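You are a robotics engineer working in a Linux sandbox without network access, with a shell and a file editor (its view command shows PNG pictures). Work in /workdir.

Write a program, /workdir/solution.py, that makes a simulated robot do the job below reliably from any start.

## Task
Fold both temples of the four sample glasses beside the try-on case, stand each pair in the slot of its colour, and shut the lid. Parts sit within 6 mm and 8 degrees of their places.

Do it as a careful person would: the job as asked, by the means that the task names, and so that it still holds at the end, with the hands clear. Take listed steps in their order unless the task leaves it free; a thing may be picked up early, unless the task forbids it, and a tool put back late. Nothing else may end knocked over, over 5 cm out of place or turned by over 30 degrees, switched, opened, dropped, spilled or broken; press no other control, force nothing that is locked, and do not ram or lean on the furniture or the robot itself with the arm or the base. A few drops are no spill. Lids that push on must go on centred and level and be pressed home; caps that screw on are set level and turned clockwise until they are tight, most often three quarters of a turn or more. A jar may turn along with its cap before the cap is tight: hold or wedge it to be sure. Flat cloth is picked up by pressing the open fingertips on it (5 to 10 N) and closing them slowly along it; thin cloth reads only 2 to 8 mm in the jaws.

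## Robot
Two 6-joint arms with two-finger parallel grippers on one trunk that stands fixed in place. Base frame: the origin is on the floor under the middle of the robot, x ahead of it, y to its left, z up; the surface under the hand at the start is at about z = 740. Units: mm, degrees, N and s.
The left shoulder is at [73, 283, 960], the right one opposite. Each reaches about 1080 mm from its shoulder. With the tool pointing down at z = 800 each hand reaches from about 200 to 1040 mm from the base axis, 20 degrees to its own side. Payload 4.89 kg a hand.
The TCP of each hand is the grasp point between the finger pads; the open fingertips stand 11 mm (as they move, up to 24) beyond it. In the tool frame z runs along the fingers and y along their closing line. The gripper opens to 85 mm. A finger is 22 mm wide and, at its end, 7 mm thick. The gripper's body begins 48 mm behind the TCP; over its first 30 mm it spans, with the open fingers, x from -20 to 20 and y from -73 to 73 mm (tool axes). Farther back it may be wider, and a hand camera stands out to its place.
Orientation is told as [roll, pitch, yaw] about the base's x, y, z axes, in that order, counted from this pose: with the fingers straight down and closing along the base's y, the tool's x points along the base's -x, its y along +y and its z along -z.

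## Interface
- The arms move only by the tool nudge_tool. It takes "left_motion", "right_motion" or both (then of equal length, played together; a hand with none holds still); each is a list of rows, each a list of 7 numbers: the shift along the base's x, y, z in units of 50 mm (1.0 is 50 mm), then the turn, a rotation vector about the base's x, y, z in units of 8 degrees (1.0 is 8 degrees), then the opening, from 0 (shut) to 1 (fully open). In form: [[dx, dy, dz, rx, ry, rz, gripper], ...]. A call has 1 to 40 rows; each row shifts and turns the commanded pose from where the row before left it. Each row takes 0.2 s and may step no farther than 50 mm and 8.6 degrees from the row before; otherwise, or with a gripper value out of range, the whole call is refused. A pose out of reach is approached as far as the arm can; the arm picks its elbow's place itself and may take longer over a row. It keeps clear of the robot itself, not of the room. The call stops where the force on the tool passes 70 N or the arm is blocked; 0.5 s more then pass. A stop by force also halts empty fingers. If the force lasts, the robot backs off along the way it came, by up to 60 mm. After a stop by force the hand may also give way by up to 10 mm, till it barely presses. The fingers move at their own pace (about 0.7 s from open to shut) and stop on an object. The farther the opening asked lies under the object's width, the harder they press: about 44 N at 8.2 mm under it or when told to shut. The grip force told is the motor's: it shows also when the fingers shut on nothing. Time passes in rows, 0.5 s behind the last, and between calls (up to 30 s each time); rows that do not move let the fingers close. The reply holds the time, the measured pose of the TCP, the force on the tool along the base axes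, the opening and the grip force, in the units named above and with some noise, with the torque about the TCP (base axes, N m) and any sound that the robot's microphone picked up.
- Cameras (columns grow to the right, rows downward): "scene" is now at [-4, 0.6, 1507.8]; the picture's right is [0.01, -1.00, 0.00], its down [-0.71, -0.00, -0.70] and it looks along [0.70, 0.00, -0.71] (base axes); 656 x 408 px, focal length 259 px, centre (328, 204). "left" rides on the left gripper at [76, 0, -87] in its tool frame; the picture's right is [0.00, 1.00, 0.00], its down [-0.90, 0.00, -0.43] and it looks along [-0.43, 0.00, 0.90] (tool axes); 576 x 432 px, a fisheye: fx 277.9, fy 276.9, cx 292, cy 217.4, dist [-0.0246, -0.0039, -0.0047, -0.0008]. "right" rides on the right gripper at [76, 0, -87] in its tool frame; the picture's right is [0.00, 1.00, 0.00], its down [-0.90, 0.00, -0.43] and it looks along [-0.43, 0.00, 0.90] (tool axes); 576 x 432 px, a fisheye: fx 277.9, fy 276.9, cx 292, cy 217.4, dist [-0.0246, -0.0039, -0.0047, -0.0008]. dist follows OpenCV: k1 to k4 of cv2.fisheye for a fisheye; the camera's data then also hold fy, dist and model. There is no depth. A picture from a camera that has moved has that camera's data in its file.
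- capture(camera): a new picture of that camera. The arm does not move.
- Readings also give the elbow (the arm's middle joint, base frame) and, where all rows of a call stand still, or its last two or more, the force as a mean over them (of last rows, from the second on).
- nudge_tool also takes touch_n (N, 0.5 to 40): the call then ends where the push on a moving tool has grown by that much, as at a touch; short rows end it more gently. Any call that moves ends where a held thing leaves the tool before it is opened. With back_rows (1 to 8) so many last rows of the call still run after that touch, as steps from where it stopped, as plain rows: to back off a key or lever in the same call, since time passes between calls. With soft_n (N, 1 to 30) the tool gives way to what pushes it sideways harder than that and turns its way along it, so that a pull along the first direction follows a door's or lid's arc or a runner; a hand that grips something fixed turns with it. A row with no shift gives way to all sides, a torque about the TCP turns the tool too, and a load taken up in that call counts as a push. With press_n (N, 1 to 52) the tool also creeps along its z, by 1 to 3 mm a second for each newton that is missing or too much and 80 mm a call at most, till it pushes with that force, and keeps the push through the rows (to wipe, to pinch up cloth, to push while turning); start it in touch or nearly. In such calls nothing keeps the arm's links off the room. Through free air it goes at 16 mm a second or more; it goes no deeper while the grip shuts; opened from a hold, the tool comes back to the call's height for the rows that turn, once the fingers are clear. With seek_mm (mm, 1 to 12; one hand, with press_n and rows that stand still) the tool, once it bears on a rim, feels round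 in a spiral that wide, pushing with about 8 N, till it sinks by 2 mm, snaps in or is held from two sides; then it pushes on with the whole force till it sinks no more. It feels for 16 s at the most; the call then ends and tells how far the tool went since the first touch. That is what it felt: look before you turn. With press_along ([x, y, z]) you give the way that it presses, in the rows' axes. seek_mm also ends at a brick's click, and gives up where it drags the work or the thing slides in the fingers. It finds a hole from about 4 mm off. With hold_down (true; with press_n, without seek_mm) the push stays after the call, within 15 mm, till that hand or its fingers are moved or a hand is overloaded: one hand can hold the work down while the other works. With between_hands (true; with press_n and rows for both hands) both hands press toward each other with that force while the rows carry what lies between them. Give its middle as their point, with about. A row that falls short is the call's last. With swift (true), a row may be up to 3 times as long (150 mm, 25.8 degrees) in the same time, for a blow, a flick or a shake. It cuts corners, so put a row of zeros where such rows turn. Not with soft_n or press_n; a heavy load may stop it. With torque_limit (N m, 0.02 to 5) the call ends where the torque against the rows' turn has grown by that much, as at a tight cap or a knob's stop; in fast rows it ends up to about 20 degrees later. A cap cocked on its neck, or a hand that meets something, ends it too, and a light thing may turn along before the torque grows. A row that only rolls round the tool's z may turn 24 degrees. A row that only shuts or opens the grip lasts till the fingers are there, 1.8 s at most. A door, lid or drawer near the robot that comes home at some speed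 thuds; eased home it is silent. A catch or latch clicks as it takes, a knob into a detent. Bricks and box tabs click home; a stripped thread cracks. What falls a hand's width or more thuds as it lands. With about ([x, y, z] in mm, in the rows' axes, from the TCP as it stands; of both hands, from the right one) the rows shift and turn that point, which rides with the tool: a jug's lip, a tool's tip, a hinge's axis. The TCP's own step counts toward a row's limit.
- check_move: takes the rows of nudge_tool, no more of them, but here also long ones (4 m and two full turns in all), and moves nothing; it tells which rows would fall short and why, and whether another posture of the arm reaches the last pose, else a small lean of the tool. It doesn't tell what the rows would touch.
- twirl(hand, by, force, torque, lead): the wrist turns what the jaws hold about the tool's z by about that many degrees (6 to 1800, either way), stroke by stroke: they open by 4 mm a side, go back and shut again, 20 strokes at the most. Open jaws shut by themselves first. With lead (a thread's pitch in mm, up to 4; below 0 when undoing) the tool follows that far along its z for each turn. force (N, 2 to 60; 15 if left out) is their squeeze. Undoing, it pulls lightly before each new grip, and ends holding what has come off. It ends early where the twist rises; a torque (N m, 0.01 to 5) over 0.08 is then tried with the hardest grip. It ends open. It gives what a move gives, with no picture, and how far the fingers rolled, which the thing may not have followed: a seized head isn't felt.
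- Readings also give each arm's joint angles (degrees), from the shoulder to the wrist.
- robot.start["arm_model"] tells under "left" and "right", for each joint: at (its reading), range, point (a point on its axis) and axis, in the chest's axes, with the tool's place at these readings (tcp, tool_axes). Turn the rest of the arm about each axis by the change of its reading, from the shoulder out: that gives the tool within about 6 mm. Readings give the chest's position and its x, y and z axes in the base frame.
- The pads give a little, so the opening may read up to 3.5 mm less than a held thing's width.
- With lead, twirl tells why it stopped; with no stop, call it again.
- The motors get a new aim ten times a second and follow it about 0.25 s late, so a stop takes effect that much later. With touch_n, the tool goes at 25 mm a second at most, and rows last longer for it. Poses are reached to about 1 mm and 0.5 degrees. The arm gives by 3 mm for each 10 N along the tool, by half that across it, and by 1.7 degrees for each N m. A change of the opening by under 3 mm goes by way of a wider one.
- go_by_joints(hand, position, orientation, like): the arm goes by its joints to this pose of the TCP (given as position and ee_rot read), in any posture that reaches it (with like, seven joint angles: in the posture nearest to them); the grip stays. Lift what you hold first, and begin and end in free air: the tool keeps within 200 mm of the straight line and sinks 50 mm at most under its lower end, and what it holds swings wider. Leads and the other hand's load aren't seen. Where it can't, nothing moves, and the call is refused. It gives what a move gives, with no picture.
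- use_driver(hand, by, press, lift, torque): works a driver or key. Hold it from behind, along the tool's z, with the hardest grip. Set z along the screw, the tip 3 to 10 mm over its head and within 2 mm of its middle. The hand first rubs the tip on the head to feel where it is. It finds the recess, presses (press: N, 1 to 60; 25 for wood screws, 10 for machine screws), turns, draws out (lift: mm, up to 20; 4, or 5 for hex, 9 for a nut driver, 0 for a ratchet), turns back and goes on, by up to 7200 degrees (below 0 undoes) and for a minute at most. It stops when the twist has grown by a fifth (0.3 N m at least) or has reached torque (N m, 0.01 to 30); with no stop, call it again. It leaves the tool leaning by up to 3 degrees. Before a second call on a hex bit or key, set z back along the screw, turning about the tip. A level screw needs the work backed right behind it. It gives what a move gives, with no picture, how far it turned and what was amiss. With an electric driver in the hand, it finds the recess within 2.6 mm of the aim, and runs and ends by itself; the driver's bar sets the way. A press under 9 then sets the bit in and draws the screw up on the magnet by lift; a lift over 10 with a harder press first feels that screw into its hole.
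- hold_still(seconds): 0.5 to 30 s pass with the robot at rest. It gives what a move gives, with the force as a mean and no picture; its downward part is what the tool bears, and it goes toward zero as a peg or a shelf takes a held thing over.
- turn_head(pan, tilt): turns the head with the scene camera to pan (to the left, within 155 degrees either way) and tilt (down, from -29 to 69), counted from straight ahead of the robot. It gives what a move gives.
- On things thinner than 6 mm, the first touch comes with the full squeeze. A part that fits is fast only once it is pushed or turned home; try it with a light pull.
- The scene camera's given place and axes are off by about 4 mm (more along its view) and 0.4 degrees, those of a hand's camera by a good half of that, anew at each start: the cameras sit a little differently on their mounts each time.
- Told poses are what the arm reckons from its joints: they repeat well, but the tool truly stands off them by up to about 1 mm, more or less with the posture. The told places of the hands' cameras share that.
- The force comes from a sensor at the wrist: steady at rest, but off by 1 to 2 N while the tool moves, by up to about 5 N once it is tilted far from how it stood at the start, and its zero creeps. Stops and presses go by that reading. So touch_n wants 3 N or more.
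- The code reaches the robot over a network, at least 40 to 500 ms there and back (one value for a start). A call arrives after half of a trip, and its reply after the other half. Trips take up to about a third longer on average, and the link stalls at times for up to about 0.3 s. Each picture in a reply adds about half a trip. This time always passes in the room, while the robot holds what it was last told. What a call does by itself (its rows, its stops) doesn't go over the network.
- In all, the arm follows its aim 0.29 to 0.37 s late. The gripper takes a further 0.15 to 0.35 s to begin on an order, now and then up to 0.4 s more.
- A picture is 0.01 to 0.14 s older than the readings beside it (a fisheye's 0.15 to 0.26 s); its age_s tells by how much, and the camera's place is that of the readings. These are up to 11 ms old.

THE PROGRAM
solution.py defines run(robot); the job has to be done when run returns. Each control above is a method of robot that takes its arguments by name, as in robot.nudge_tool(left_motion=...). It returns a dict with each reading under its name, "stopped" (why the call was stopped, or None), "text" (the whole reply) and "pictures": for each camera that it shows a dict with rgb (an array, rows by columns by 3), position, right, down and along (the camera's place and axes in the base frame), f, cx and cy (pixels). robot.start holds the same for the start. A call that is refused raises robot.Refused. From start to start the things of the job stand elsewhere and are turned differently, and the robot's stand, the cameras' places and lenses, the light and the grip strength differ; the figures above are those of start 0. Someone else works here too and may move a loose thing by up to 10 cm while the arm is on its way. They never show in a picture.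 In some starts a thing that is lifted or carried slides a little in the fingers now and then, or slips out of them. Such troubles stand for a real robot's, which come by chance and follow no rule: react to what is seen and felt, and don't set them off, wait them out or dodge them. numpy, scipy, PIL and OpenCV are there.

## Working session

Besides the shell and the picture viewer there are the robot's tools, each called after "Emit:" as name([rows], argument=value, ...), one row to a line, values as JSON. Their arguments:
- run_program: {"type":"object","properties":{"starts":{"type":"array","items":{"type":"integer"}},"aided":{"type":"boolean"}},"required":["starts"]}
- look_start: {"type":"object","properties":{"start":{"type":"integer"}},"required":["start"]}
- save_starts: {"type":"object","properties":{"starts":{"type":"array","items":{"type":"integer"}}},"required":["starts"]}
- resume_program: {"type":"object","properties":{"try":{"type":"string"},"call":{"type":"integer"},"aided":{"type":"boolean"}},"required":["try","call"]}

Start 0 reads:
clock: 0.0
left_position: [584.7, 335.5, 1026.2]
left_ee_rot: [0.1, -0.1, -0.1]
left_wrist_force: [0.0, 0.0, 0.0]
left_wrist_torque: [0.0, 0.0, 0.0]
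left_opening: 85.1
left_grasp_force: 0.0
left_joint angles: [-5.4, 5.3, 0.0, 101.7, 107.1, 90.0, -5.6]
left_elbow: [99.9, 417.1, 1383.0]
right_position: [527.5, -190.1, 1072.0]
right_ee_rot: [0.0, -0.1, 0.0]
right_wrist_force: [0.0, 0.0, 0.0]
right_wrist_torque: [0.0, 0.0, 0.0]
right_opening: 85.1
right_grasp_force: 0.1
right_joint angles: [11.3, 2.4, 0.0, 98.0, 100.5, 90.0, 11.3]
right_elbow: [75.9, -409.9, 1384.9]
chest position: [0.2, -0.2, 960.1]
chest axes: [[1.0, 0.0, 0.0], [0.0, 1.0, 0.0], [0.0, 0.0, 1.0]]
head pan, tilt: [0.4, 45.3]
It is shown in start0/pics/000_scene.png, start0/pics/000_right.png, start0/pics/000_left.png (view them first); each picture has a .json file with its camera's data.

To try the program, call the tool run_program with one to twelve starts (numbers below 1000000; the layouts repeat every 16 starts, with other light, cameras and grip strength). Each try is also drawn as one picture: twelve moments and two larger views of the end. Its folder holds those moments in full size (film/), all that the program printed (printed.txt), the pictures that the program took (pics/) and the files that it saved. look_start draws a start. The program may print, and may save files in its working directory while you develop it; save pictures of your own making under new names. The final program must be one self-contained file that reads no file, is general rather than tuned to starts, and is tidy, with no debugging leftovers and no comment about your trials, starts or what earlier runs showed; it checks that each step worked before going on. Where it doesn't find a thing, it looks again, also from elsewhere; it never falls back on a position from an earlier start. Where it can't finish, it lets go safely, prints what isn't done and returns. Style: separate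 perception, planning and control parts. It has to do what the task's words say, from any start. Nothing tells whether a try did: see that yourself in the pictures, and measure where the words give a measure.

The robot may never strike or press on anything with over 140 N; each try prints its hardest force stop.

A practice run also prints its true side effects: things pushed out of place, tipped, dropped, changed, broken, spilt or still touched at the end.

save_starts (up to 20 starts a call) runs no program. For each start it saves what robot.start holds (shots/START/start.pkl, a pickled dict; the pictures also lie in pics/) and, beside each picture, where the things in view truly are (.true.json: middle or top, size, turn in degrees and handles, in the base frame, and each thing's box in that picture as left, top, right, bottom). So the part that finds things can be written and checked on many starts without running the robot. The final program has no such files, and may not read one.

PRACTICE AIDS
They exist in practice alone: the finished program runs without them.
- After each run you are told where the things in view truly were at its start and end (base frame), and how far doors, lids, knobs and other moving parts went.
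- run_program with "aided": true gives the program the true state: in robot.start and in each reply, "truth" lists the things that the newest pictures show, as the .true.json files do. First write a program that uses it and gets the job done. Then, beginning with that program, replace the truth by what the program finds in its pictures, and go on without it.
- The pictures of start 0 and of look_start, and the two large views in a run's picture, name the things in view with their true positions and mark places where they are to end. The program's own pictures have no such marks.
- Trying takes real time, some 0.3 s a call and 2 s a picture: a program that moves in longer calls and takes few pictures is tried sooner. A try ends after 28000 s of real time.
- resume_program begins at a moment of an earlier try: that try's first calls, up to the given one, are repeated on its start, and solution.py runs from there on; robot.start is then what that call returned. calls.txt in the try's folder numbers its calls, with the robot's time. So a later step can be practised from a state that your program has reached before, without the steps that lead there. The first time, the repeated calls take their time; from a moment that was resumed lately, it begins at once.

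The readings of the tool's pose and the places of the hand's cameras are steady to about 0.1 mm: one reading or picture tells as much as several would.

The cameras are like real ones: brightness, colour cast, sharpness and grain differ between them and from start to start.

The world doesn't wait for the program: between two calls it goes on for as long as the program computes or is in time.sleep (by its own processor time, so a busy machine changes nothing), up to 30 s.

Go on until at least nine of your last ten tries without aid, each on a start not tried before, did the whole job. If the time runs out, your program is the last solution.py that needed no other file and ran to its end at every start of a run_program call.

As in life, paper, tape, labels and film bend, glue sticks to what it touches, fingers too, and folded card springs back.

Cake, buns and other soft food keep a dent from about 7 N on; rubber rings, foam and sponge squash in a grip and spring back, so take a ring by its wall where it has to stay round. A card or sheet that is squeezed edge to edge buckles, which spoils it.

```bash
cd /workdir; ls -laR . | head -50; cat start0/pics/*.json; nproc; free -g; python3 -c "import cv2, numpy, scipy; print(cv2.__version__, numpy.__version__, scipy.__version__)"
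```

```text
.:
total 16
drwxr-xr-x  4 agent agent 4096 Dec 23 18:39 .
drwxr-xr-x 22 root  root  4096 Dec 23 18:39 ..
drwxr-xr-x  2 agent agent 4096 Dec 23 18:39 pics
drwxr-xr-x  3 agent agent 4096 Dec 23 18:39 start0

./pics:
total 8
drwxr-xr-x 2 agent agent 4096 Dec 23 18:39 .
drwxr-xr-x 4 agent agent 4096 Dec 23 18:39 ..

./start0:
total 12
drwxr-xr-x 3 agent agent 4096 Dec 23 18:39 .
drwxr-xr-x 4 agent agent 4096 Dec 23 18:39 ..
drwxr-xr-x 2 agent agent 4096 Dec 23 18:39 pics

./start0/pics:
total 1128
drwxr-xr-x 2 agent agent   4096 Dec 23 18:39 .
drwxr-xr-x 3 agent agent   4096 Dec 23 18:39 ..
-rw-r--r-- 1 agent agent    273 Jan  1  1970 000_left.json
-rw-r--r-- 1 agent agent 344401 Jan  1  1970 000_left.png
-rw-r--r-- 1 agent agent    271 Jan  1  1970 000_right.json
-rw-r--r-- 1 agent agent 400574 Jan  1  1970 000_right.png
-rw-r--r-- 1 agent agent    190 Jan  1  1970 000_scene.json
-rw-r--r-- 1 agent agent 384489 Jan  1  1970 000_scene.png
{"position": [508.2, 335.7, 1113.6], "right": [0.0015, 1.0, 0.0001], "down": [0.9023, -0.0015, 0.4311], "along": [0.4311, -0.0006, -0.9023], "f": 277.9, "cx": 292.0, "cy": 217.4, "fy": 276.9, "dist": [-0.0246, -0.0039, -0.0047, -0.0008], "model": "fisheye", "age_s": 0.182}{"position": [452.0, -188.8, 1158.7], "right": [-0.0009, 1.0, -0.0004], "down": [0.9024, 0.0011, 0.4309], "along": [0.4309, 0.0, -0.9024], "f": 277.9, "cx": 292.0, "cy": 217.4, "fy": 276.9, "dist": [-0.0246, -0.0039, -0.0047, -0.0008], "model": "fisheye", "age_s": 0.172}{"position": [-4.0, 0.6, 1507.8], "right": [0.0066, -1.0, 0.0], "down": [-0.7103, -0.0047, -0.7038], "along": [0.7038, 0.0046, -0.7104], "f": 259.2, "cx": 328.0, "cy": 204.0, "age_s": 0.021}2
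               total        used        free      shared  buff/cache   available
Mem:               3           0           3           0           0           3
Swap:              0           0           0
4.12.0 2.3.5 1.16.1
```

View /workdir/start0/pics/000_scene.png

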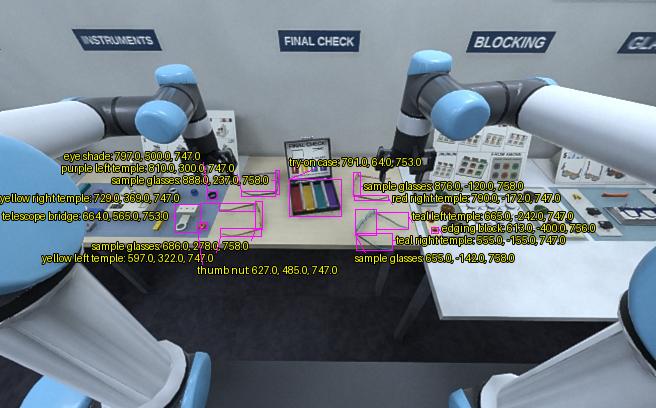

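View /workdir/start0/pics/000_right.png

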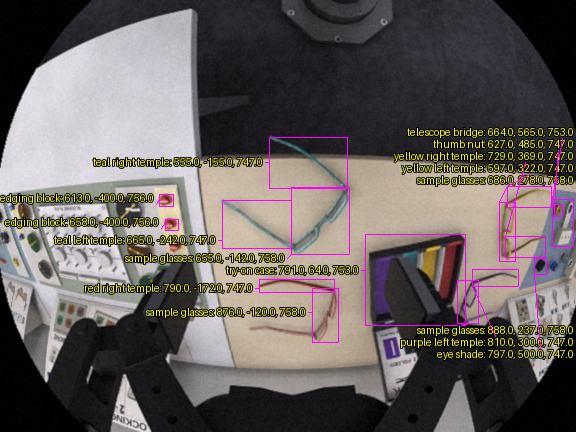

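View /workdir/start0/pics/000_left.png

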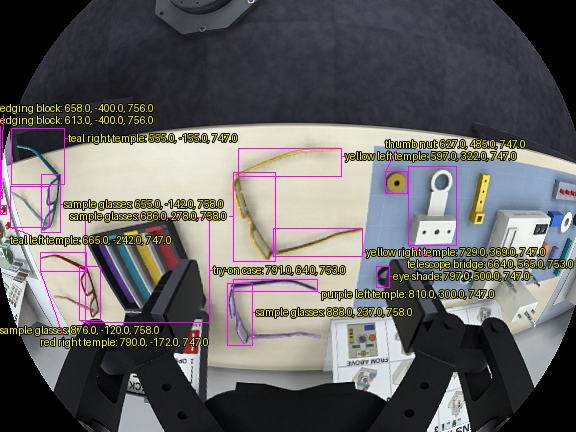

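Emit:
save_starts(starts=[0,1,2,3,4,5,6,7,8,9,10,11,12,13,14,15])

```text
shots/0: start.pkl, pics/000_scene.true.json, pics/000_right.true.json, pics/000_left.true.json
shots/1: start.pkl, pics/000_scene.true.json, pics/000_right.true.json, pics/000_left.true.json
shots/2: start.pkl, pics/000_scene.true.json, pics/000_right.true.json, pics/000_left.true.json
shots/3: start.pkl, pics/000_scene.true.json, pics/000_right.true.json, pics/000_left.true.json
shots/4: start.pkl, pics/000_scene.true.json, pics/000_right.true.json, pics/000_left.true.json
shots/5: start.pkl, pics/000_scene.true.json, pics/000_right.true.json, pics/000_left.true.json
shots/6: start.pkl, pics/000_scene.true.json, pics/000_right.true.json, pics/000_left.true.json
shots/7: start.pkl, pics/000_scene.true.json, pics/000_right.true.json, pics/000_left.true.json
shots/8: start.pkl, pics/000_scene.true.json, pics/000_right.true.json, pics/000_left.true.json
shots/9: start.pkl, pics/000_scene.true.json, pics/000_right.true.json, pics/000_left.true.json
shots/10: start.pkl, pics/000_scene.true.json, pics/000_right.true.json, pics/000_left.true.json
shots/11: start.pkl, pics/000_scene.true.json, pics/000_right.true.json, pics/000_left.true.json
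shots/12: start.pkl, pics/000_scene.true.json, pics/000_right.true.json, pics/000_left.true.json
shots/13: start.pkl, pics/000_scene.true.json, pics/000_right.true.json, pics/000_left.true.json
shots/14: start.pkl, pics/000_scene.true.json, pics/000_right.true.json, pics/000_left.true.json
shots/15: start.pkl, pics/000_scene.true.json, pics/000_right.true.json, pics/000_left.true.json
```

Emit:
look_start(start=1)

```text
clock: 0.0
left_position: [728.1, 285.6, 980.7]
left_ee_rot: [0.0, 0.0, 0.0]
left_wrist_force: [0.0, 0.0, 0.0]
left_wrist_torque: [0.0, 0.0, 0.0]
left_opening: 85.3
left_grasp_force: 0.1
left_joint angles: [0.0, 27.1, 0.0, 80.0, 107.1, 90.0, 0.0]
left_elbow: [253.9, 413.1, 1338.1]
right_position: [545.3, -129.5, 1029.6]
right_ee_rot: [0.0, -0.1, 0.0]
right_wrist_force: [0.0, 0.0, 0.0]
right_wrist_torque: [0.0, 0.0, 0.0]
right_opening: 85.3
right_grasp_force: 0.0
right_joint angles: [17.2, 9.8, 0.0, 96.1, 105.9, 90.0, 17.1]
right_elbow: [127.1, -392.0, 1379.1]
chest position: [0.1, 0.1, 959.9]
chest axes: [[1.0, 0.0, 0.0], [0.0, 1.0, 0.0], [0.0, 0.0, 1.0]]
head pan, tilt: [-1.5, 48.1]
pictures: runs/002_start1/pics/000_scene.png, runs/002_start1/pics/000_right.png, runs/002_start1/pics/000_left.png
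```

```bash
cd /workdir; ls -R shots/0 runs; python3 -m json.tool shots/0/pics/000_scene.true.json | tr -d ' \n' | sed 's/{"name"/\n{"name"/g'; echo; python3 -c "
import pickle
s=pickle.load(open('shots/0/start.pkl','rb'))
for k,v in s.items():
    if k=='pictures':
        for c,p in v.items(): print(c,{a:(b if a!='rgb' else b.shape) for a,b in p.items()})
    else: print(k,':',v)
"
```

```text
runs:
002_start1

runs/002_start1:
pics

runs/002_start1/pics:
000_left.json
000_left.png
000_right.json
000_right.png
000_scene.json
000_scene.png

shots/0:
pics
start.pkl

shots/0/pics:
000_left.json
000_left.png
000_left.true.json
000_right.json
000_right.png
000_right.true.json
000_scene.json
000_scene.png
000_scene.true.json
{"time_s":0.0,"things":[
{"name":"try-oncase","centre":[791.0,64.0,753.0],"size":[196.0,176.0,26.0],"yaw":-79.0,"tilt":0,"foot_top_z":[740.0,766.0],"box":[289,179,341,216]},
{"name":"sampleglasses","centre":[876.0,-120.0,758.0],"size":[142.0,16.0,37.0],"yaw":166.0,"tilt":0,"foot_top_z":[740.0,777.0],"box":[353,172,360,196]},
{"name":"sampleglasses","centre":[686.0,278.0,758.0],"size":[142.0,16.0,37.0],"yaw":19.0,"tilt":0,"foot_top_z":[740.0,777.0],"box":[255,201,262,229]},
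{"name":"sampleglasses","centre":[655.0,-142.0,758.0],"size":[142.0,16.0,37.0],"yaw":142.0,"tilt":0,"foot_top_z":[740.0,777.0],"box":[355,209,376,235]},
{"name":"sampleglasses","centre":[888.0,237.0,758.0],"size":[142.0,16.0,37.0],"yaw":7.0,"tilt":0,"foot_top_z":[740.0,777.0],"box":[275,170,279,194]},
{"name":"yellowlefttemple","centre":[597.0,322.0,747.0],"handles":[[593.0,330.0,744.0]],"moves":"turns","axis":[0.0,0.0,-1.0],"pivot":[621.0,262.0,745.0],"now":0.0,"shut_open":[0.0,89.0],"box":[220,228,261,236]},
{"name":"yellowrighttemple","centre":[729.0,369.0,747.0],"handles":[[727.0,377.0,744.0]],"moves":"turns","axis":[0.0,0.0,1.0],"pivot":[747.0,306.0,745.0],"now":0.0,"shut_open":[0.0,89.0],"box":[219,203,255,211]},
{"name":"thumbnut","centre":[627.0,485.0,747.0],"size":[30.0,29.0,15.0],"yaw":-90.0,"tilt":0,"foot_top_z":[740.0,755.0],"box":[197,222,207,229]},
{"name":"tealrighttemple","centre":[555.0,-155.0,747.0],"handles":[[549.0,-161.0,744.0]],"moves":"turns","axis":[0.0,0.0,1.0],"pivot":[598.0,-106.0,745.0],"now":0.0,"shut_open":[0.0,89.0],"box":[356,233,392,250]},
{"name":"teallefttemple","centre":[665.0,-242.0,747.0],"handles":[[660.0,-249.0,744.0]],"moves":"turns","axis":[0.0,0.0,-1.0],"pivot":[703.0,-189.0,745.0],"now":0.0,"shut_open":[0.0,89.0],"box":[376,212,408,229]},
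{"name":"purplelefttemple","centre":[810.0,300.0,747.0],"handles":[[808.0,308.0,744.0]],"moves":"turns","axis":[0.0,0.0,-1.0],"pivot":[820.0,235.0,745.0],"now":0.0,"shut_open":[0.0,89.0],"box":[241,191,275,196]},
{"name":"telescopebridge","centre":[664.0,565.0,753.0],"size":[72.0,119.0,26.0],"yaw":-90.0,"tilt":0,"foot_top_z":[740.0,766.0],"box":[175,204,200,232]},
{"name":"eyeshade","centre":[797.0,500.0,747.0],"size":[36.0,34.0,15.0],"yaw":-90.0,"tilt":0,"foot_top_z":[740.0,755.0],"box":[207,191,217,199]},
{"name":"edgingblock","centre":[613.0,-400.0,756.0],"size":[25.0,19.0,14.0],"yaw":-90.0,"tilt":0,"foot_top_z":[749.0,763.0],"box":[431,227,438,233]},
{"name":"edgingblock","centre":[658.0,-400.0,756.0],"size":[25.0,19.0,14.0],"yaw":-90.0,"tilt":0,"foot_top_z":[749.0,763.0]},
{"name":"redrighttemple","centre":[790.0,-172.0,747.0],"handles":[[787.0,-181.0,744.0]],"moves":"turns","axis":[0.0,0.0,1.0],"pivot":[809.0,-110.0,745.0],"now":0.0,"shut_open":[0.0,89.0],"box":[354,195,388,200]}]}
stopped : None
text : clock: 0.0
left_position: [584.7, 335.5, 1026.2]
left_ee_rot: [0.1, -0.1, -0.1]
left_wrist_force: [0.0, 0.0, 0.0]
left_wrist_torque: [0.0, 0.0, 0.0]
left_opening: 85.1
left_grasp_force: 0.0
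left_joint angles: [-5.4, 5.3, 0.0, 101.7, 107.1, 90.0, -5.6]
left_elbow: [99.9, 417.1, 1383.0]
right_position: [527.5, -190.1, 1072.0]
right_ee_rot: [0.0, -0.1, 0.0]
right_wrist_force: [0.0, 0.0, 0.0]
right_wrist_torque: [0.0, 0.0, 0.0]
right_opening: 85.1
right_grasp_force: 0.1
right_joint angles: [11.3, 2.4, 0.0, 98.0, 100.5, 90.0, 11.3]
right_elbow: [75.9, -409.9, 1384.9]
chest position: [0.2, -0.2, 960.1]
chest axes: [[1.0, 0.0, 0.0], [0.0, 1.0, 0.0], [0.0, 0.0, 1.0]]
head pan, tilt: [0.4, 45.3]
clock : 0.0
left_position : [584.7, 335.5, 1026.2]
left_ee_rot : [0.1, -0.1, -0.1]
left_wrist_force : [0.0, 0.0, 0.0]
left_wrist_torque : [0.0, 0.0, 0.0]
left_opening : 85.1
left_grasp_force : 0.0
left_joint angles : [-5.4, 5.3, 0.0, 101.7, 107.1, 90.0, -5.6]
left_elbow : [99.9, 417.1, 1383.0]
right_position : [527.5, -190.1, 1072.0]
right_ee_rot : [0.0, -0.1, 0.0]
right_wrist_force : [0.0, 0.0, 0.0]
right_wrist_torque : [0.0, 0.0, 0.0]
right_opening : 85.1
right_grasp_force : 0.1
right_joint angles : [11.3, 2.4, 0.0, 98.0, 100.5, 90.0, 11.3]
right_elbow : [75.9, -409.9, 1384.9]
chest position : [0.2, -0.2, 960.1]
chest axes : [[1.0, 0.0, 0.0], [0.0, 1.0, 0.0], [0.0, 0.0, 1.0]]
head pan, tilt : [0.4, 45.3]
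scene {'position': array([-4.0000e+00,  6.0000e-01,  1.5078e+03]), 'right': array([ 0.0066, -1.    ,  0.    ]), 'down': array([-0.7103, -0.0047, -0.7038]), 'along': array([ 0.7038,  0.0046, -0.7104]), 'f': 259.2, 'cx': 328.0, 'cy': 204.0, 'age_s': 0.021, 'rgb': (408, 656, 3)}
right {'position': array([ 452. , -188.8, 1158.7]), 'right': array([-9.e-04,  1.e+00, -4.e-04]), 'down': array([0.9024, 0.0011, 0.4309]), 'along': array([ 0.4309,  0.    , -0.9024]), 'f': 277.9, 'cx': 292.0, 'cy': 217.4, 'fy': 276.9, 'dist': array([-0.0246, -0.0039, -0.0047, -0.0008]), 'model': 'fisheye', 'age_s': 0.172, 'rgb': (432, 576, 3)}
left {'position': array([ 508.2,  335.7, 1113.6]), 'right': array([1.5e-03, 1.0e+00, 1.0e-04]), 'down': array([ 0.9023, -0.0015,  0.4311]), 'along': array([ 4.311e-01, -6.000e-04, -9.023e-01]), 'f': 277.9, 'cx': 292.0, 'cy': 217.4, 'fy': 276.9, 'dist': array([-0.0246, -0.0039, -0.0047, -0.0008]), 'model': 'fisheye', 'age_s': 0.182, 'rgb': (432, 576, 3)}
arm_model : {'left': {'at': [-5.42, 5.33, 0.0, 101.73, 107.14, 90.04, -5.57], 'range': [[-170.0, 170.0], [-95.0, 112.0], [0.0, 0.0], [2.0, 164.0], [-66.0, 273.0], [-170.0, 170.0], [-175.0, 175.0]], 'point': [[60.0, 420.0, 0.0], [73.0, 282.6, 0.0], [73.0, 282.6, 0.0], [100.0, 416.8, 423.2], [473.0, 452.2, 308.1], [485.0, 325.7, 308.1], [584.7, 335.3, 208.3]], 'axis': [[0.0, 0.0, -1.0], [-0.0945, 0.9955, 0.0], [0.0, 0.0, 0.0], [-0.0945, 0.9955, 0.0], [0.0945, -0.9955, 0.0], [0.9955, 0.0945, 0.0013], [-0.0012, -0.0009, 1.0]], 'slides': [False, False, False, False, False, False, False], 'tcp': [584.9, 335.4, 66.2], 'tool_axes': [[-1.0, 0.0025, -0.0012], [0.0025, 1.0, 0.0009], [0.0012, 0.0009, -1.0]]}, 'right': {'at': [11.29, 2.39, 0.0, 98.01, 100.45, 90.0, 11.31], 'range': [[-170.0, 170.0], [-95.0, 112.0], [0.0, 0.0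], [2.0, 164.0], [-66.0, 273.0], [-170.0, 170.0], [-175.0, 175.0]], 'point': [[60.0, -420.0, 0.0], [33.0, -284.7, 0.0], [33.0, -284.7, 0.0], [76.0, -409.7, 424.6], [454.1, -334.2, 353.9], [429.2, -209.6, 353.9], [527.4, -190.0, 254.0]], 'axis': [[0.0, 0.0, 1.0], [-0.1958, 0.9806, 0.0], [0.0, 0.0, 0.0], [-0.1958, 0.9806, 0.0], [0.1958, -0.9806, 0.0], [-0.9806, -0.1958, -0.0009], [0.0009, 0.0002, -1.0]], 'slides': [False, False, False, False, False, False, False], 'tcp': [527.5, -190.0, 111.9], 'tool_axes': [[-1.0, 0.0003, -0.0009], [0.0003, 1.0, 0.0002], [0.0009, 0.0002, -1.0]]}}
```

View /workdir/runs/002_start1/pics/000_scene.png

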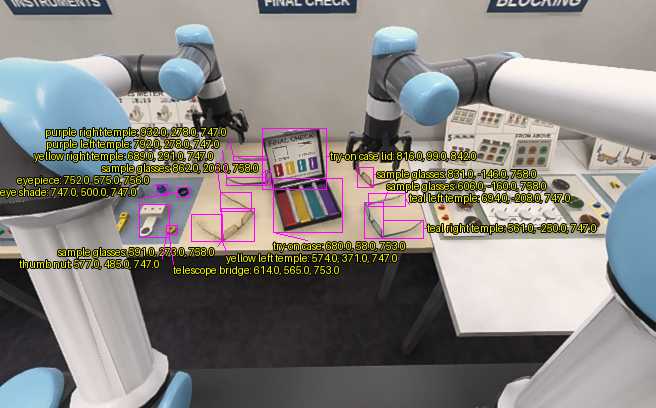

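```bash
cd /workdir; cat > summ.py <<'E'
import json,pickle,sys
for s in range(16):
    T={}
    for c in ['scene','left','right']:
        for t in json.load(open(f'shots/{s}/pics/000_{c}.true.json'))['things']:
            k=(t['name'],tuple(t['centre']))
            T[k]=t
    st=pickle.load(open(f'shots/{s}/start.pkl','rb'))
    print('== start',s,st['left_position'],st['right_position'],st['head pan, tilt'],st['pictures']['scene']['f'],st['pictures']['left']['f'],st['chest position'])
    for k,t in sorted(T.items()):
        if any(w in k[0] for w in ['case','glasses']) or ('temple' in k[0] and s<3):
            print('  ',{a:b for a,b in t.items() if a not in('box','tilt','moves')})
E
python3 summ.py | tr -d "'" | sed 's/\.0//g'
```

```text
== start 0 [584.7, 335.5, 1026.2] [527.5, -190.1, 1072] [0.4, 45.3] 259.2 277.9 [0.2, -0.2, 960.1]
   {name: purple left temple, centre: [810, 300, 747], handles: [[808, 308, 744]], axis: [0, 0, -1], pivot: [820, 235, 745], now: 0, shut_open: [0, 89]}
   {name: red right temple, centre: [790, -172, 747], handles: [[787, -181, 744]], axis: [0, 0, 1], pivot: [809, -110, 745], now: 0, shut_open: [0, 89]}
   {name: sample glasses, centre: [655, -142, 758], size: [142, 16, 37], yaw: 142, foot_top_z: [740, 777]}
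   {name: sample glasses, centre: [686, 278, 758], size: [142, 16, 37], yaw: 19, foot_top_z: [740, 777]}
   {name: sample glasses, centre: [876, -120, 758], size: [142, 16, 37], yaw: 166, foot_top_z: [740, 777]}
   {name: sample glasses, centre: [888, 237, 758], size: [142, 16, 37], yaw: 7, foot_top_z: [740, 777]}
   {name: teal left temple, centre: [665, -242, 747], handles: [[660, -249, 744]], axis: [0, 0, -1], pivot: [703, -189, 745], now: 0, shut_open: [0, 89]}
   {name: teal right temple, centre: [555, -155, 747], handles: [[549, -161, 744]], axis: [0, 0, 1], pivot: [598, -106, 745], now: 0, shut_open: [0, 89]}
   {name: try-on case, centre: [791, 64, 753], size: [196, 176, 26], yaw: -79, foot_top_z: [740, 766]}
   {name: yellow left temple, centre: [597, 322, 747], handles: [[593, 330, 744]], axis: [0, 0, -1], pivot: [621, 262, 745], now: 0, shut_open: [0, 89]}
   {name: yellow right temple, centre: [729, 369, 747], handles: [[727, 377, 744]], axis: [0, 0, 1], pivot: [747, 306, 745], now: 0, shut_open: [0, 89]}
== start 1 [728.1, 285.6, 980.7] [545.3, -129.5, 1029.6] [-1.5, 48.1] 296.4 277.9 [0.1, 0.1, 959.9]
   {name: purple left temple, centre: [792, 278, 747], handles: [[791, 287, 744]], axis: [0, 0, -1], pivot: [795, 213, 745], now: 0, shut_open: [0, 89]}
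   {name: purple right temple, centre: [932, 278, 747], handles: [[933, 286, 744]], axis: [0, 0, 1], pivot: [929, 212, 745], now: 0, shut_open: [0, 89]}
   {name: sample glasses, centre: [591, 273, 758], size: [142, 16, 37], yaw: -35, foot_top_z: [740, 777]}
   {name: sample glasses, centre: [606, -160, 758], size: [142, 16, 37], yaw: -163, foot_top_z: [740, 777]}
   {name: sample glasses, centre: [831, -146, 758], size: [142, 16, 37], yaw: -155, foot_top_z: [740, 777]}
   {name: sample glasses, centre: [862, 206, 758], size: [142, 16, 37], yaw: 0, foot_top_z: [740, 777]}
   {name: teal left temple, centre: [694, -208, 747], handles: [[698, -216, 744]], axis: [0, 0, -1], pivot: [672, -147, 745], now: 0, shut_open: [0, 89]}
   {name: teal right temple, centre: [561, -250, 747], handles: [[562, -258, 744]], axis: [0, 0, 1], pivot: [544, -187, 745], now: 0, shut_open: [0, 89]}
   {name: try-on case, centre: [680, 58, 753], size: [196, 176, 26], yaw: -73, foot_top_z: [740, 766]}
   {name: try-on case lid, centre: [816, 99, 842], handles: [[841, 106, 933]], axis: [-0.29, 0.96, 0], pivot: [765, 83, 766], now: 112, shut_open: [0, 112]}
   {name: yellow left temple, centre: [574, 371, 747], handles: [[579, 379, 744]], axis: [0, 0, -1], pivot: [540, 316, 745], now: -0, shut_open: [0, 89]}
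   {name: yellow right temple, centre: [689, 291, 747], handles: [[695, 298, 744]], axis: [0, 0, 1], pivot: [650, 240, 745], now: -0, shut_open: [0, 89]}
== start 2 [539.2, 152.1, 1051.9] [635.3, -472.1, 1002.9] [-2.7, 36.1] 325.5 277.9 [-0, -0.1, 960]
   {name: red right temple, centre: [763, -416, 747], handles: [[762, -425, 744]], axis: [0, 0, 1], pivot: [762, -350, 745], now: 0, shut_open: [0, 89]}
   {name: sample glasses, centre: [649, -337, 758], size: [142, 16, 37], yaw: 171, foot_top_z: [740, 777]}
   {name: sample glasses, centre: [655, 5, 758], size: [142, 16, 37], yaw: -1, foot_top_z: [740, 777]}
   {name: sample glasses, centre: [799, 90, 758], size: [142, 16, 37], yaw: -20, foot_top_z: [740, 777]}
   {name: sample glasses, centre: [829, -340, 758], size: [142, 16, 37], yaw: -177, foot_top_z: [740, 777]}
   {name: teal left temple, centre: [707, -419, 747], handles: [[707, -428, 744]], axis: [0, 0, -1], pivot: [715, -354, 745], now: 0, shut_open: [0, 89]}
   {name: teal right temple, centre: [569, -397, 747], handles: [[567, -405, 744]], axis: [0, 0, 1], pivot: [582, -333, 745], now: 0, shut_open: [0, 89]}
   {name: try-on case, centre: [763, -143, 753], size: [196, 176, 26], yaw: -109, foot_top_z: [740, 766]}
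== start 3 [538, 155.9, 1088.3] [614.2, -318.1, 1015.4] [-10, 46.4] 318.4 277.9 [-0.1, 0.1, 959.9]
   {name: sample glasses, centre: [699, 168, 758], size: [142, 16, 37], yaw: 22, foot_top_z: [740, 777]}
   {name: sample glasses, centre: [718, -281, 758], size: [142, 16, 37], yaw: 147, foot_top_z: [740, 777]}
   {name: sample glasses, centre: [892, -204, 758], size: [142, 16, 37], yaw: 174, foot_top_z: [740, 777]}
   {name: sample glasses, centre: [918, 167, 758], size: [142, 16, 37], yaw: -5, foot_top_z: [740, 777]}
   {name: try-on case, centre: [819, -22, 753], size: [196, 176, 26], yaw: -110, foot_top_z: [740, 766]}
== start 4 [644.1, 191.5, 1030.1] [707.1, -329.4, 1030] [-2.3, 47.8] 316.2 277.9 [-0, 0.2, 960]
   {name: sample glasses, centre: [551, 120, 758], size: [142, 16, 37], yaw: -16, foot_top_z: [740, 777]}
   {name: sample glasses, centre: [597, -258, 758], size: [142, 16, 37], yaw: 158, foot_top_z: [740, 777]}
   {name: sample glasses, centre: [809, 12, 758], size: [142, 16, 37], yaw: -50, foot_top_z: [740, 777]}
   {name: sample glasses, centre: [840, -143, 758], size: [142, 16, 37], yaw: 149, foot_top_z: [740, 777]}
   {name: try-on case, centre: [607, -76, 753], size: [196, 176, 26], yaw: -88, foot_top_z: [740, 766]}
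   {name: try-on case lid, centre: [750, -72, 842], handles: [[775, -71, 933]], axis: [-03, 1, 0], pivot: [696, -73, 766], now: 112, shut_open: [0, 112]}
== start 5 [536.5, 162, 1066.9] [599.5, -218.6, 1065.5] [-4.2, 50.1] 245.9 277.9 [0.2, 0.1, 960]
   {name: sample glasses, centre: [551, 172, 758], size: [142, 16, 37], yaw: 5, foot_top_z: [740, 777]}
   {name: sample glasses, centre: [552, -210, 758], size: [142, 16, 37], yaw: 178, foot_top_z: [740, 777]}
   {name: sample glasses, centre: [741, -225, 758], size: [142, 16, 37], yaw: 175, foot_top_z: [740, 777]}
   {name: sample glasses, centre: [773, 178, 758], size: [142, 16, 37], yaw: 3, foot_top_z: [740, 777]}
   {name: try-on case, centre: [669, -33, 753], size: [196, 176, 26], yaw: -43, foot_top_z: [740, 766]}
   {name: try-on case lid, centre: [766, 71, 842], handles: [[783, 89, 933]], axis: [-0.73, 0.68, 0], pivot: [730, 32, 766], now: 112, shut_open: [0, 112]}
== start 6 [680, 305.5, 1068] [526.5, -191.7, 1058.8] [7.4, 47] 299.5 277.9 [0, 0, 960.1]
   {name: sample glasses, centre: [609, 194, 758], size: [142, 16, 37], yaw: -7, foot_top_z: [740, 777]}
   {name: sample glasses, centre: [620, -158, 758], size: [142, 16, 37], yaw: 163, foot_top_z: [740, 777]}
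   {name: sample glasses, centre: [829, -121, 758], size: [142, 16, 37], yaw: 174, foot_top_z: [740, 777]}
   {name: sample glasses, centre: [898, 134, 758], size: [142, 16, 37], yaw: 34, foot_top_z: [740, 777]}
   {name: try-on case, centre: [689, 33, 753], size: [196, 176, 26], yaw: -107, foot_top_z: [740, 766]}
== start 7 [566, 300, 1050.9] [599.3, -315.6, 1035.6] [3.6, 46.2] 262.2 277.9 [0, 0, 960]
   {name: sample glasses, centre: [626, 168, 758], size: [142, 16, 37], yaw: -1, foot_top_z: [740, 777]}
   {name: sample glasses, centre: [681, -231, 758], size: [142, 16, 37], yaw: -130, foot_top_z: [740, 777]}
   {name: sample glasses, centre: [900, 155, 758], size: [142, 16, 37], yaw: -8, foot_top_z: [740, 777]}
   {name: sample glasses, centre: [907, -95, 758], size: [142, 16, 37], yaw: 157, foot_top_z: [740, 777]}
   {name: try-on case, centre: [694, -10, 753], size: [196, 176, 26], yaw: -93, foot_top_z: [740, 766]}
== start 8 [524.9, 307.8, 1050.9] [634.9, -221.1, 989.5] [-7.9, 38.3] 314.7 277.9 [0, 0.1, 960.1]
   {name: sample glasses, centre: [578, 261, 758], size: [142, 16, 37], yaw: 33, foot_top_z: [740, 777]}
   {name: sample glasses, centre: [688, -183, 758], size: [142, 16, 37], yaw: 174, foot_top_z: [740, 777]}
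   {name: sample glasses, centre: [731, 281, 758], size: [142, 16, 37], yaw: 9, foot_top_z: [740, 777]}
   {name: sample glasses, centre: [846, -125, 758], size: [142, 16, 37], yaw: 170, foot_top_z: [740, 777]}
   {name: try-on case, centre: [670, 56, 753], size: [196, 176, 26], yaw: -63, foot_top_z: [740, 766]}
== start 9 [562.7, 208.5, 984.8] [497.4, -258.3, 1059.5] [-18.6, 49.6] 301.7 277.9 [0.1, -0.1, 960.1]
   {name: sample glasses, centre: [682, 143, 758], size: [142, 16, 37], yaw: 27, foot_top_z: [740, 777]}
   {name: sample glasses, centre: [706, -277, 758], size: [142, 16, 37], yaw: 179, foot_top_z: [740, 777]}
   {name: sample glasses, centre: [864, 122, 758], size: [142, 16, 37], yaw: -18, foot_top_z: [740, 777]}
   {name: sample glasses, centre: [905, -314, 758], size: [142, 16, 37], yaw: -156, foot_top_z: [740, 777]}
   {name: try-on case, centre: [788, -79, 753], size: [196, 176, 26], yaw: -97, foot_top_z: [740, 766]}
== start 10 [530.6, 181.7, 1059.4] [565.7, -324.6, 1040.6] [2.3, 48.1] 321.4 277.9 [0, -0, 960.1]
   {name: sample glasses, centre: [598, -256, 758], size: [142, 16, 37], yaw: -168, foot_top_z: [740, 777]}
   {name: sample glasses, centre: [636, 173, 758], size: [142, 16, 37], yaw: 10, foot_top_z: [740, 777]}
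   {name: sample glasses, centre: [786, -254, 758], size: [142, 16, 37], yaw: 170, foot_top_z: [740, 777]}
   {name: sample glasses, centre: [819, 130, 758], size: [142, 16, 37], yaw: 1, foot_top_z: [740, 777]}
   {name: try-on case, centre: [734, -53, 753], size: [196, 176, 26], yaw: -83, foot_top_z: [740, 766]}
== start 11 [678, 408, 1007.2] [608.4, -218.8, 1067.6] [4.8, 45.4] 314.7 277.9 [-0, 0.1, 960.1]
   {name: sample glasses, centre: [660, 244, 758], size: [142, 16, 37], yaw: 24, foot_top_z: [740, 777]}
   {name: sample glasses, centre: [675, -137, 758], size: [142, 16, 37], yaw: 153, foot_top_z: [740, 777]}
   {name: sample glasses, centre: [828, -149, 758], size: [142, 16, 37], yaw: -140, foot_top_z: [740, 777]}
   {name: sample glasses, centre: [845, 265, 758], size: [142, 16, 37], yaw: -17, foot_top_z: [740, 777]}
   {name: try-on case, centre: [781, 41, 753], size: [196, 176, 26], yaw: -98, foot_top_z: [740, 766]}
== start 12 [530.1, 183.9, 1069.3] [527, -190.5, 1077.1] [4.8, 45.8] 296.4 277.9 [-0.2, 0.1, 960]
   {name: sample glasses, centre: [642, 205, 758], size: [142, 16, 37], yaw: 14, foot_top_z: [740, 777]}
   {name: sample glasses, centre: [654, -145, 758], size: [142, 16, 37], yaw: 178, foot_top_z: [740, 777]}
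   {name: sample glasses, centre: [849, -184, 758], size: [142, 16, 37], yaw: -164, foot_top_z: [740, 777]}
   {name: sample glasses, centre: [891, 182, 758], size: [142, 16, 37], yaw: 3, foot_top_z: [740, 777]}
   {name: try-on case, centre: [787, 13, 753], size: [196, 176, 26], yaw: -105, foot_top_z: [740, 766]}
== start 13 [515, 295.5, 1048.2] [539.4, -150.2, 1027.9] [1.2, 48.7] 271 277.9 [0.1, -0.2, 959.8]
   {name: sample glasses, centre: [550, 235, 758], size: [142, 16, 37], yaw: -7, foot_top_z: [740, 777]}
   {name: sample glasses, centre: [583, -136, 758], size: [142, 16, 37], yaw: 175, foot_top_z: [740, 777]}
   {name: sample glasses, centre: [753, -132, 758], size: [142, 16, 37], yaw: -160, foot_top_z: [740, 777]}
   {name: sample glasses, centre: [848, 141, 758], size: [142, 16, 37], yaw: -16, foot_top_z: [740, 777]}
   {name: try-on case, centre: [626, 63, 753], size: [196, 176, 26], yaw: -114, foot_top_z: [740, 766]}
   {name: try-on case lid, centre: [755, 5, 842], handles: [[779, -5, 933]], axis: [0.41, 0.91, 0], pivot: [707, 27, 766], now: 112, shut_open: [0, 112]}
== start 14 [546.2, 128.7, 992.6] [552.1, -268.7, 1054] [-6, 47.3] 303.3 277.9 [-0, 0.1, 959.9]
   {name: sample glasses, centre: [607, 123, 758], size: [142, 16, 37], yaw: -4, foot_top_z: [740, 777]}
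   {name: sample glasses, centre: [643, -219, 758], size: [142, 16, 37], yaw: 178, foot_top_z: [740, 777]}
   {name: sample glasses, centre: [791, 126, 758], size: [142, 16, 37], yaw: -9, foot_top_z: [740, 777]}
   {name: sample glasses, centre: [800, -265, 758], size: [142, 16, 37], yaw: -150, foot_top_z: [740, 777]}
   {name: try-on case, centre: [736, -44, 753], size: [196, 176, 26], yaw: -108, foot_top_z: [740, 766]}
== start 15 [546.9, 122.3, 1077.6] [622.6, -307.8, 1048.4] [-4.2, 44.9] 254.1 277.9 [-0, -0, 960.1]
   {name: sample glasses, centre: [645, 120, 758], size: [142, 16, 37], yaw: -37, foot_top_z: [740, 777]}
   {name: sample glasses, centre: [673, -255, 758], size: [142, 16, 37], yaw: 163, foot_top_z: [740, 777]}
   {name: sample glasses, centre: [863, -336, 758], size: [142, 16, 37], yaw: -150, foot_top_z: [740, 777]}
   {name: sample glasses, centre: [911, 88, 758], size: [142, 16, 37], yaw: 11, foot_top_z: [740, 777]}
   {name: try-on case, centre: [705, -73, 753], size: [196, 176, 26], yaw: -86, foot_top_z: [740, 766]}
   {name: try-on case lid, centre: [847, -62, 842], handles: [[872, -60, 933]], axis: [-08, 1, 0], pivot: [793, -66, 766], now: 112, shut_open: [0, 112]}
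```

```bash
cd /workdir; cat > mont.py <<'E'
import pickle,cv2,numpy as np
ims=[]
for s in range(16):
    st=pickle.load(open(f'shots/{s}/start.pkl','rb'))
    p=st['pictures']['scene'];im=p['rgb']
    def pr(X):
        d=np.array(X)-p['position'];z=d@p['along'];return np.array([d@p['right']/z*p['f']+p['cx'],d@p['down']/z*p['f']+p['cy']])
    c=pr([740,50,800]);k=p['f']/259*130
    M=np.array([[240/k,0,240-c[0]*240/k],[0,240/k,140-c[1]*240/k]])
    o=cv2.warpAffine(im,M,(480,300),flags=cv2.INTER_CUBIC)
    cv2.putText(o,str(s),(5,20),0,0.7,(255,0,0),2)
    ims.append(o)
cv2.imwrite('pics/m.png',np.vstack([np.hstack(ims[i*4:i*4+4]) for i in range(4)])[:,:,::-1])
E
python3 mont.py
```

```text
(no output)
```

View /workdir/pics/m.png

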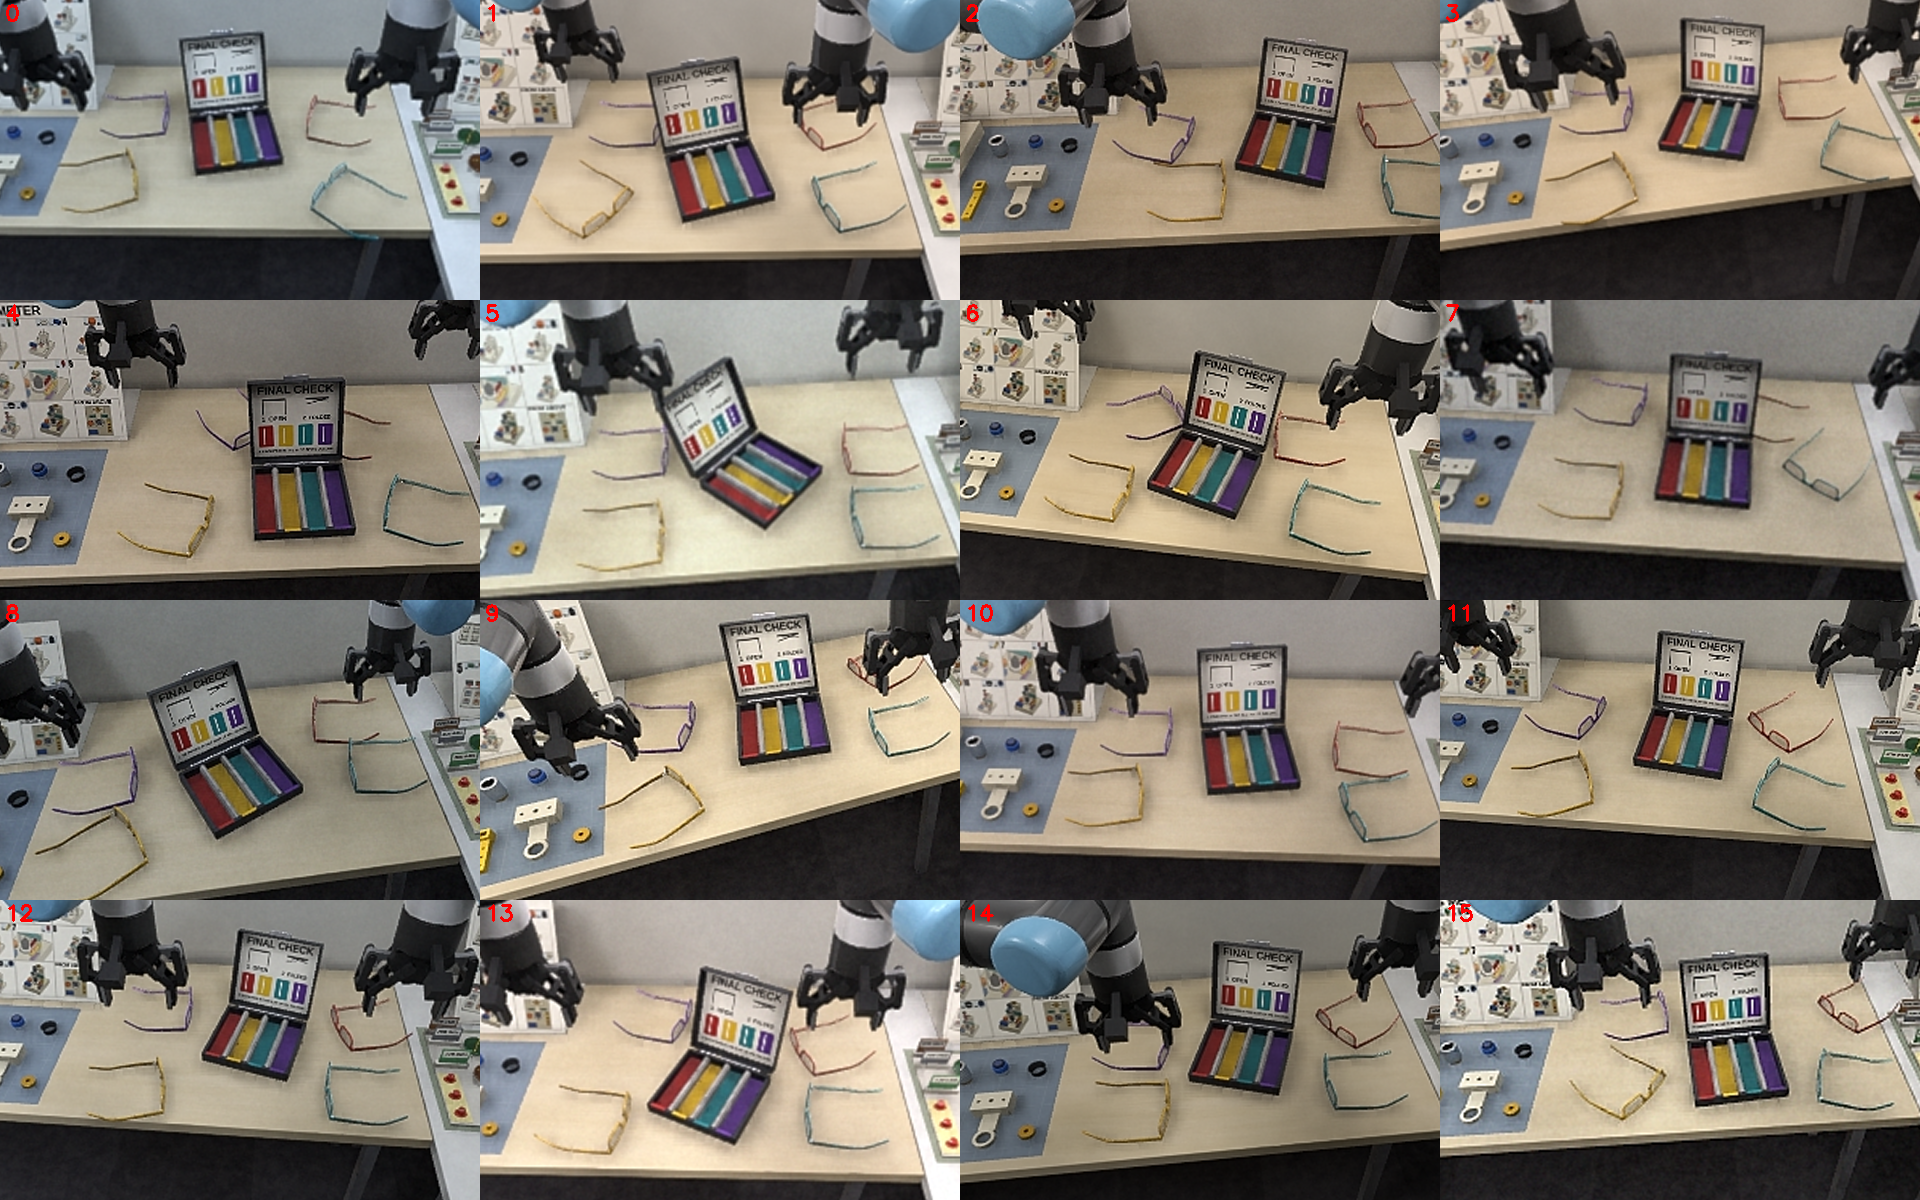

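```bash
mkdir -p /workdir/dev && cd /workdir && cat > dev/base.py <<'E'
import numpy as np, cv2, pickle
from scipy.spatial.transform import Rotation as Rot
R0=np.diag([-1.,1,-1])
def rpy(r,p,y): return Rot.from_euler('xyz',[r,p,y],degrees=True).as_matrix()@R0
def Rz(a): return Rot.from_euler('z',a,degrees=True).as_matrix()
def Rx(a): return Rot.from_euler('x',a,degrees=True).as_matrix()
def Ry(a): return Rot.from_euler('y',a,degrees=True).as_matrix()
class B:
    def __init__(s,robot):
        s.r=robot; s.last=robot.start; s.g={h:min(1,robot.start[h+'_opening']/85) for h in('left','right')}; s.n=0
        s.truth=robot.start.get('truth')
    def pose(s,h): return np.array(s.last[h+'_position']),rpy(*s.last[h+'_ee_rot'])
    def take(s,r):
        s.last=r
        if r.get('truth') is not None: s.truth=r['truth']
        return r
    def rows(s,h,way,step=40,turn=8):
        p,R=s.pose(h); out=[]
        for q,Q,g in way:
            q=np.array(q,float); rv=Rot.from_matrix(Q@R.T).as_rotvec(degrees=True)
            n=int(max(1,np.ceil(np.linalg.norm(q-p)/step),np.ceil(np.linalg.norm(rv)/turn)))
            if g is not None: s.g[h]=g/85
            out+=[[*map(float,(q-p)/50/n),*map(float,rv/8/n),float(s.g[h])]]*n
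            p,R=q,Q
        return out
    def go(s,h,way,step=40,turn=8,**k):
        rows=s.rows(h,way,step,turn)
        for i in range(0,len(rows),40):
            r=s.take(s.r.nudge_tool(**{h+'_motion':rows[i:i+40]},**k))
            if r['stopped']: break
        s.say(h)
        return r
    def say(s,h):
        r=s.last
        print(h,r['clock'],r[h+'_position'],r[h+'_ee_rot'],'F',r[h+'_wrist_force'],'T',r[h+'_wrist_torque'],'o',r[h+'_opening'],r[h+'_grasp_force'],'J',r[h+'_joint angles'],r['stopped'],list(r.get('pictures',{})))
    def cap(s,c):
        r=s.take(s.r.capture(camera=c)); s.n+=1
        pickle.dump(r,open(f'cap{s.n:03d}_{c}.pkl','wb'))
        return r['pictures'][c]
    def things(s,*w):
        t=s.truth
        if isinstance(t,dict): t=t['things']
        return [x for x in t if all(k in x['name'] for k in w)]
def lookpose(target,dist,yaw,pitch):
    # camera axis through target; pitch 0 = camera looks straight down, positive looks forward
    R=Rz(yaw)@Ry(25.5-pitch)@R0
    al=R@np.array([-0.431,0,0.902])
    return np.array(target)-al*dist-R@np.array([76,0,-87.]),R
E
cat dev/base.py > solution.py; cat >> solution.py <<'E'
def run(robot):
    b=B(robot)
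    print(type(b.truth), str(b.truth)[:600])
    G=np.array([591,273,750.]); yaw=-35
    for dist,y,p in [(230,yaw,0),(160,yaw,0),(160,yaw,25),(170,yaw+90,30),(200,yaw+90,60),(180,yaw-90,45),(180,yaw,55)]:
        t=G+Rz(yaw)@np.array([0,50 if y==yaw else 0,0])
        q,R=lookpose(t,dist,y,p)
        q[2]=max(q[2],810)
        p0,Rc=b.pose('left')
        r=b.go('left',[(p0+[0,0,max(0,900-p0[2])],Rc,None),([q[0],q[1],max(q[2],900)],R,None),(q,R,None)])
        if b.n==0: print(r['text']); print(r.keys())
        b.cap('left')
    b.go('left',[([560,330,1050],R0,None)])
    C=np.array([680,58,760.])
    for dist,y,p,off in [(280,17,10,[0,0,0]),(200,17,20,[0,0,0]),(200,17,55,[120,0,70]),(230,17+70,45,[0,0,0]),(260,17+90,45,[110,0,60])]:
        q,R=lookpose(C+Rz(17)@np.array(off),dist,y,p)
        q[2]=max(q[2],830)
        p0,Rc=b.pose('right')
        b.go('right',[(p0+[0,0,max(0,900-p0[2])],Rc,None),([q[0],q[1],max(q[2],900)],R,None),(q,R,None)])
        b.cap('right')
    r=b.take(robot.turn_head(pan=0,tilt=45)); print(r['text'])
    r=b.take(robot.hold_still(seconds=0.5)); print(r['text'])
    print(robot.check_move(right_motion=[[10,0,0,0,0,0,1],[5,0,0,0,0,0,1]]))
E
```

```text
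(no output)
```

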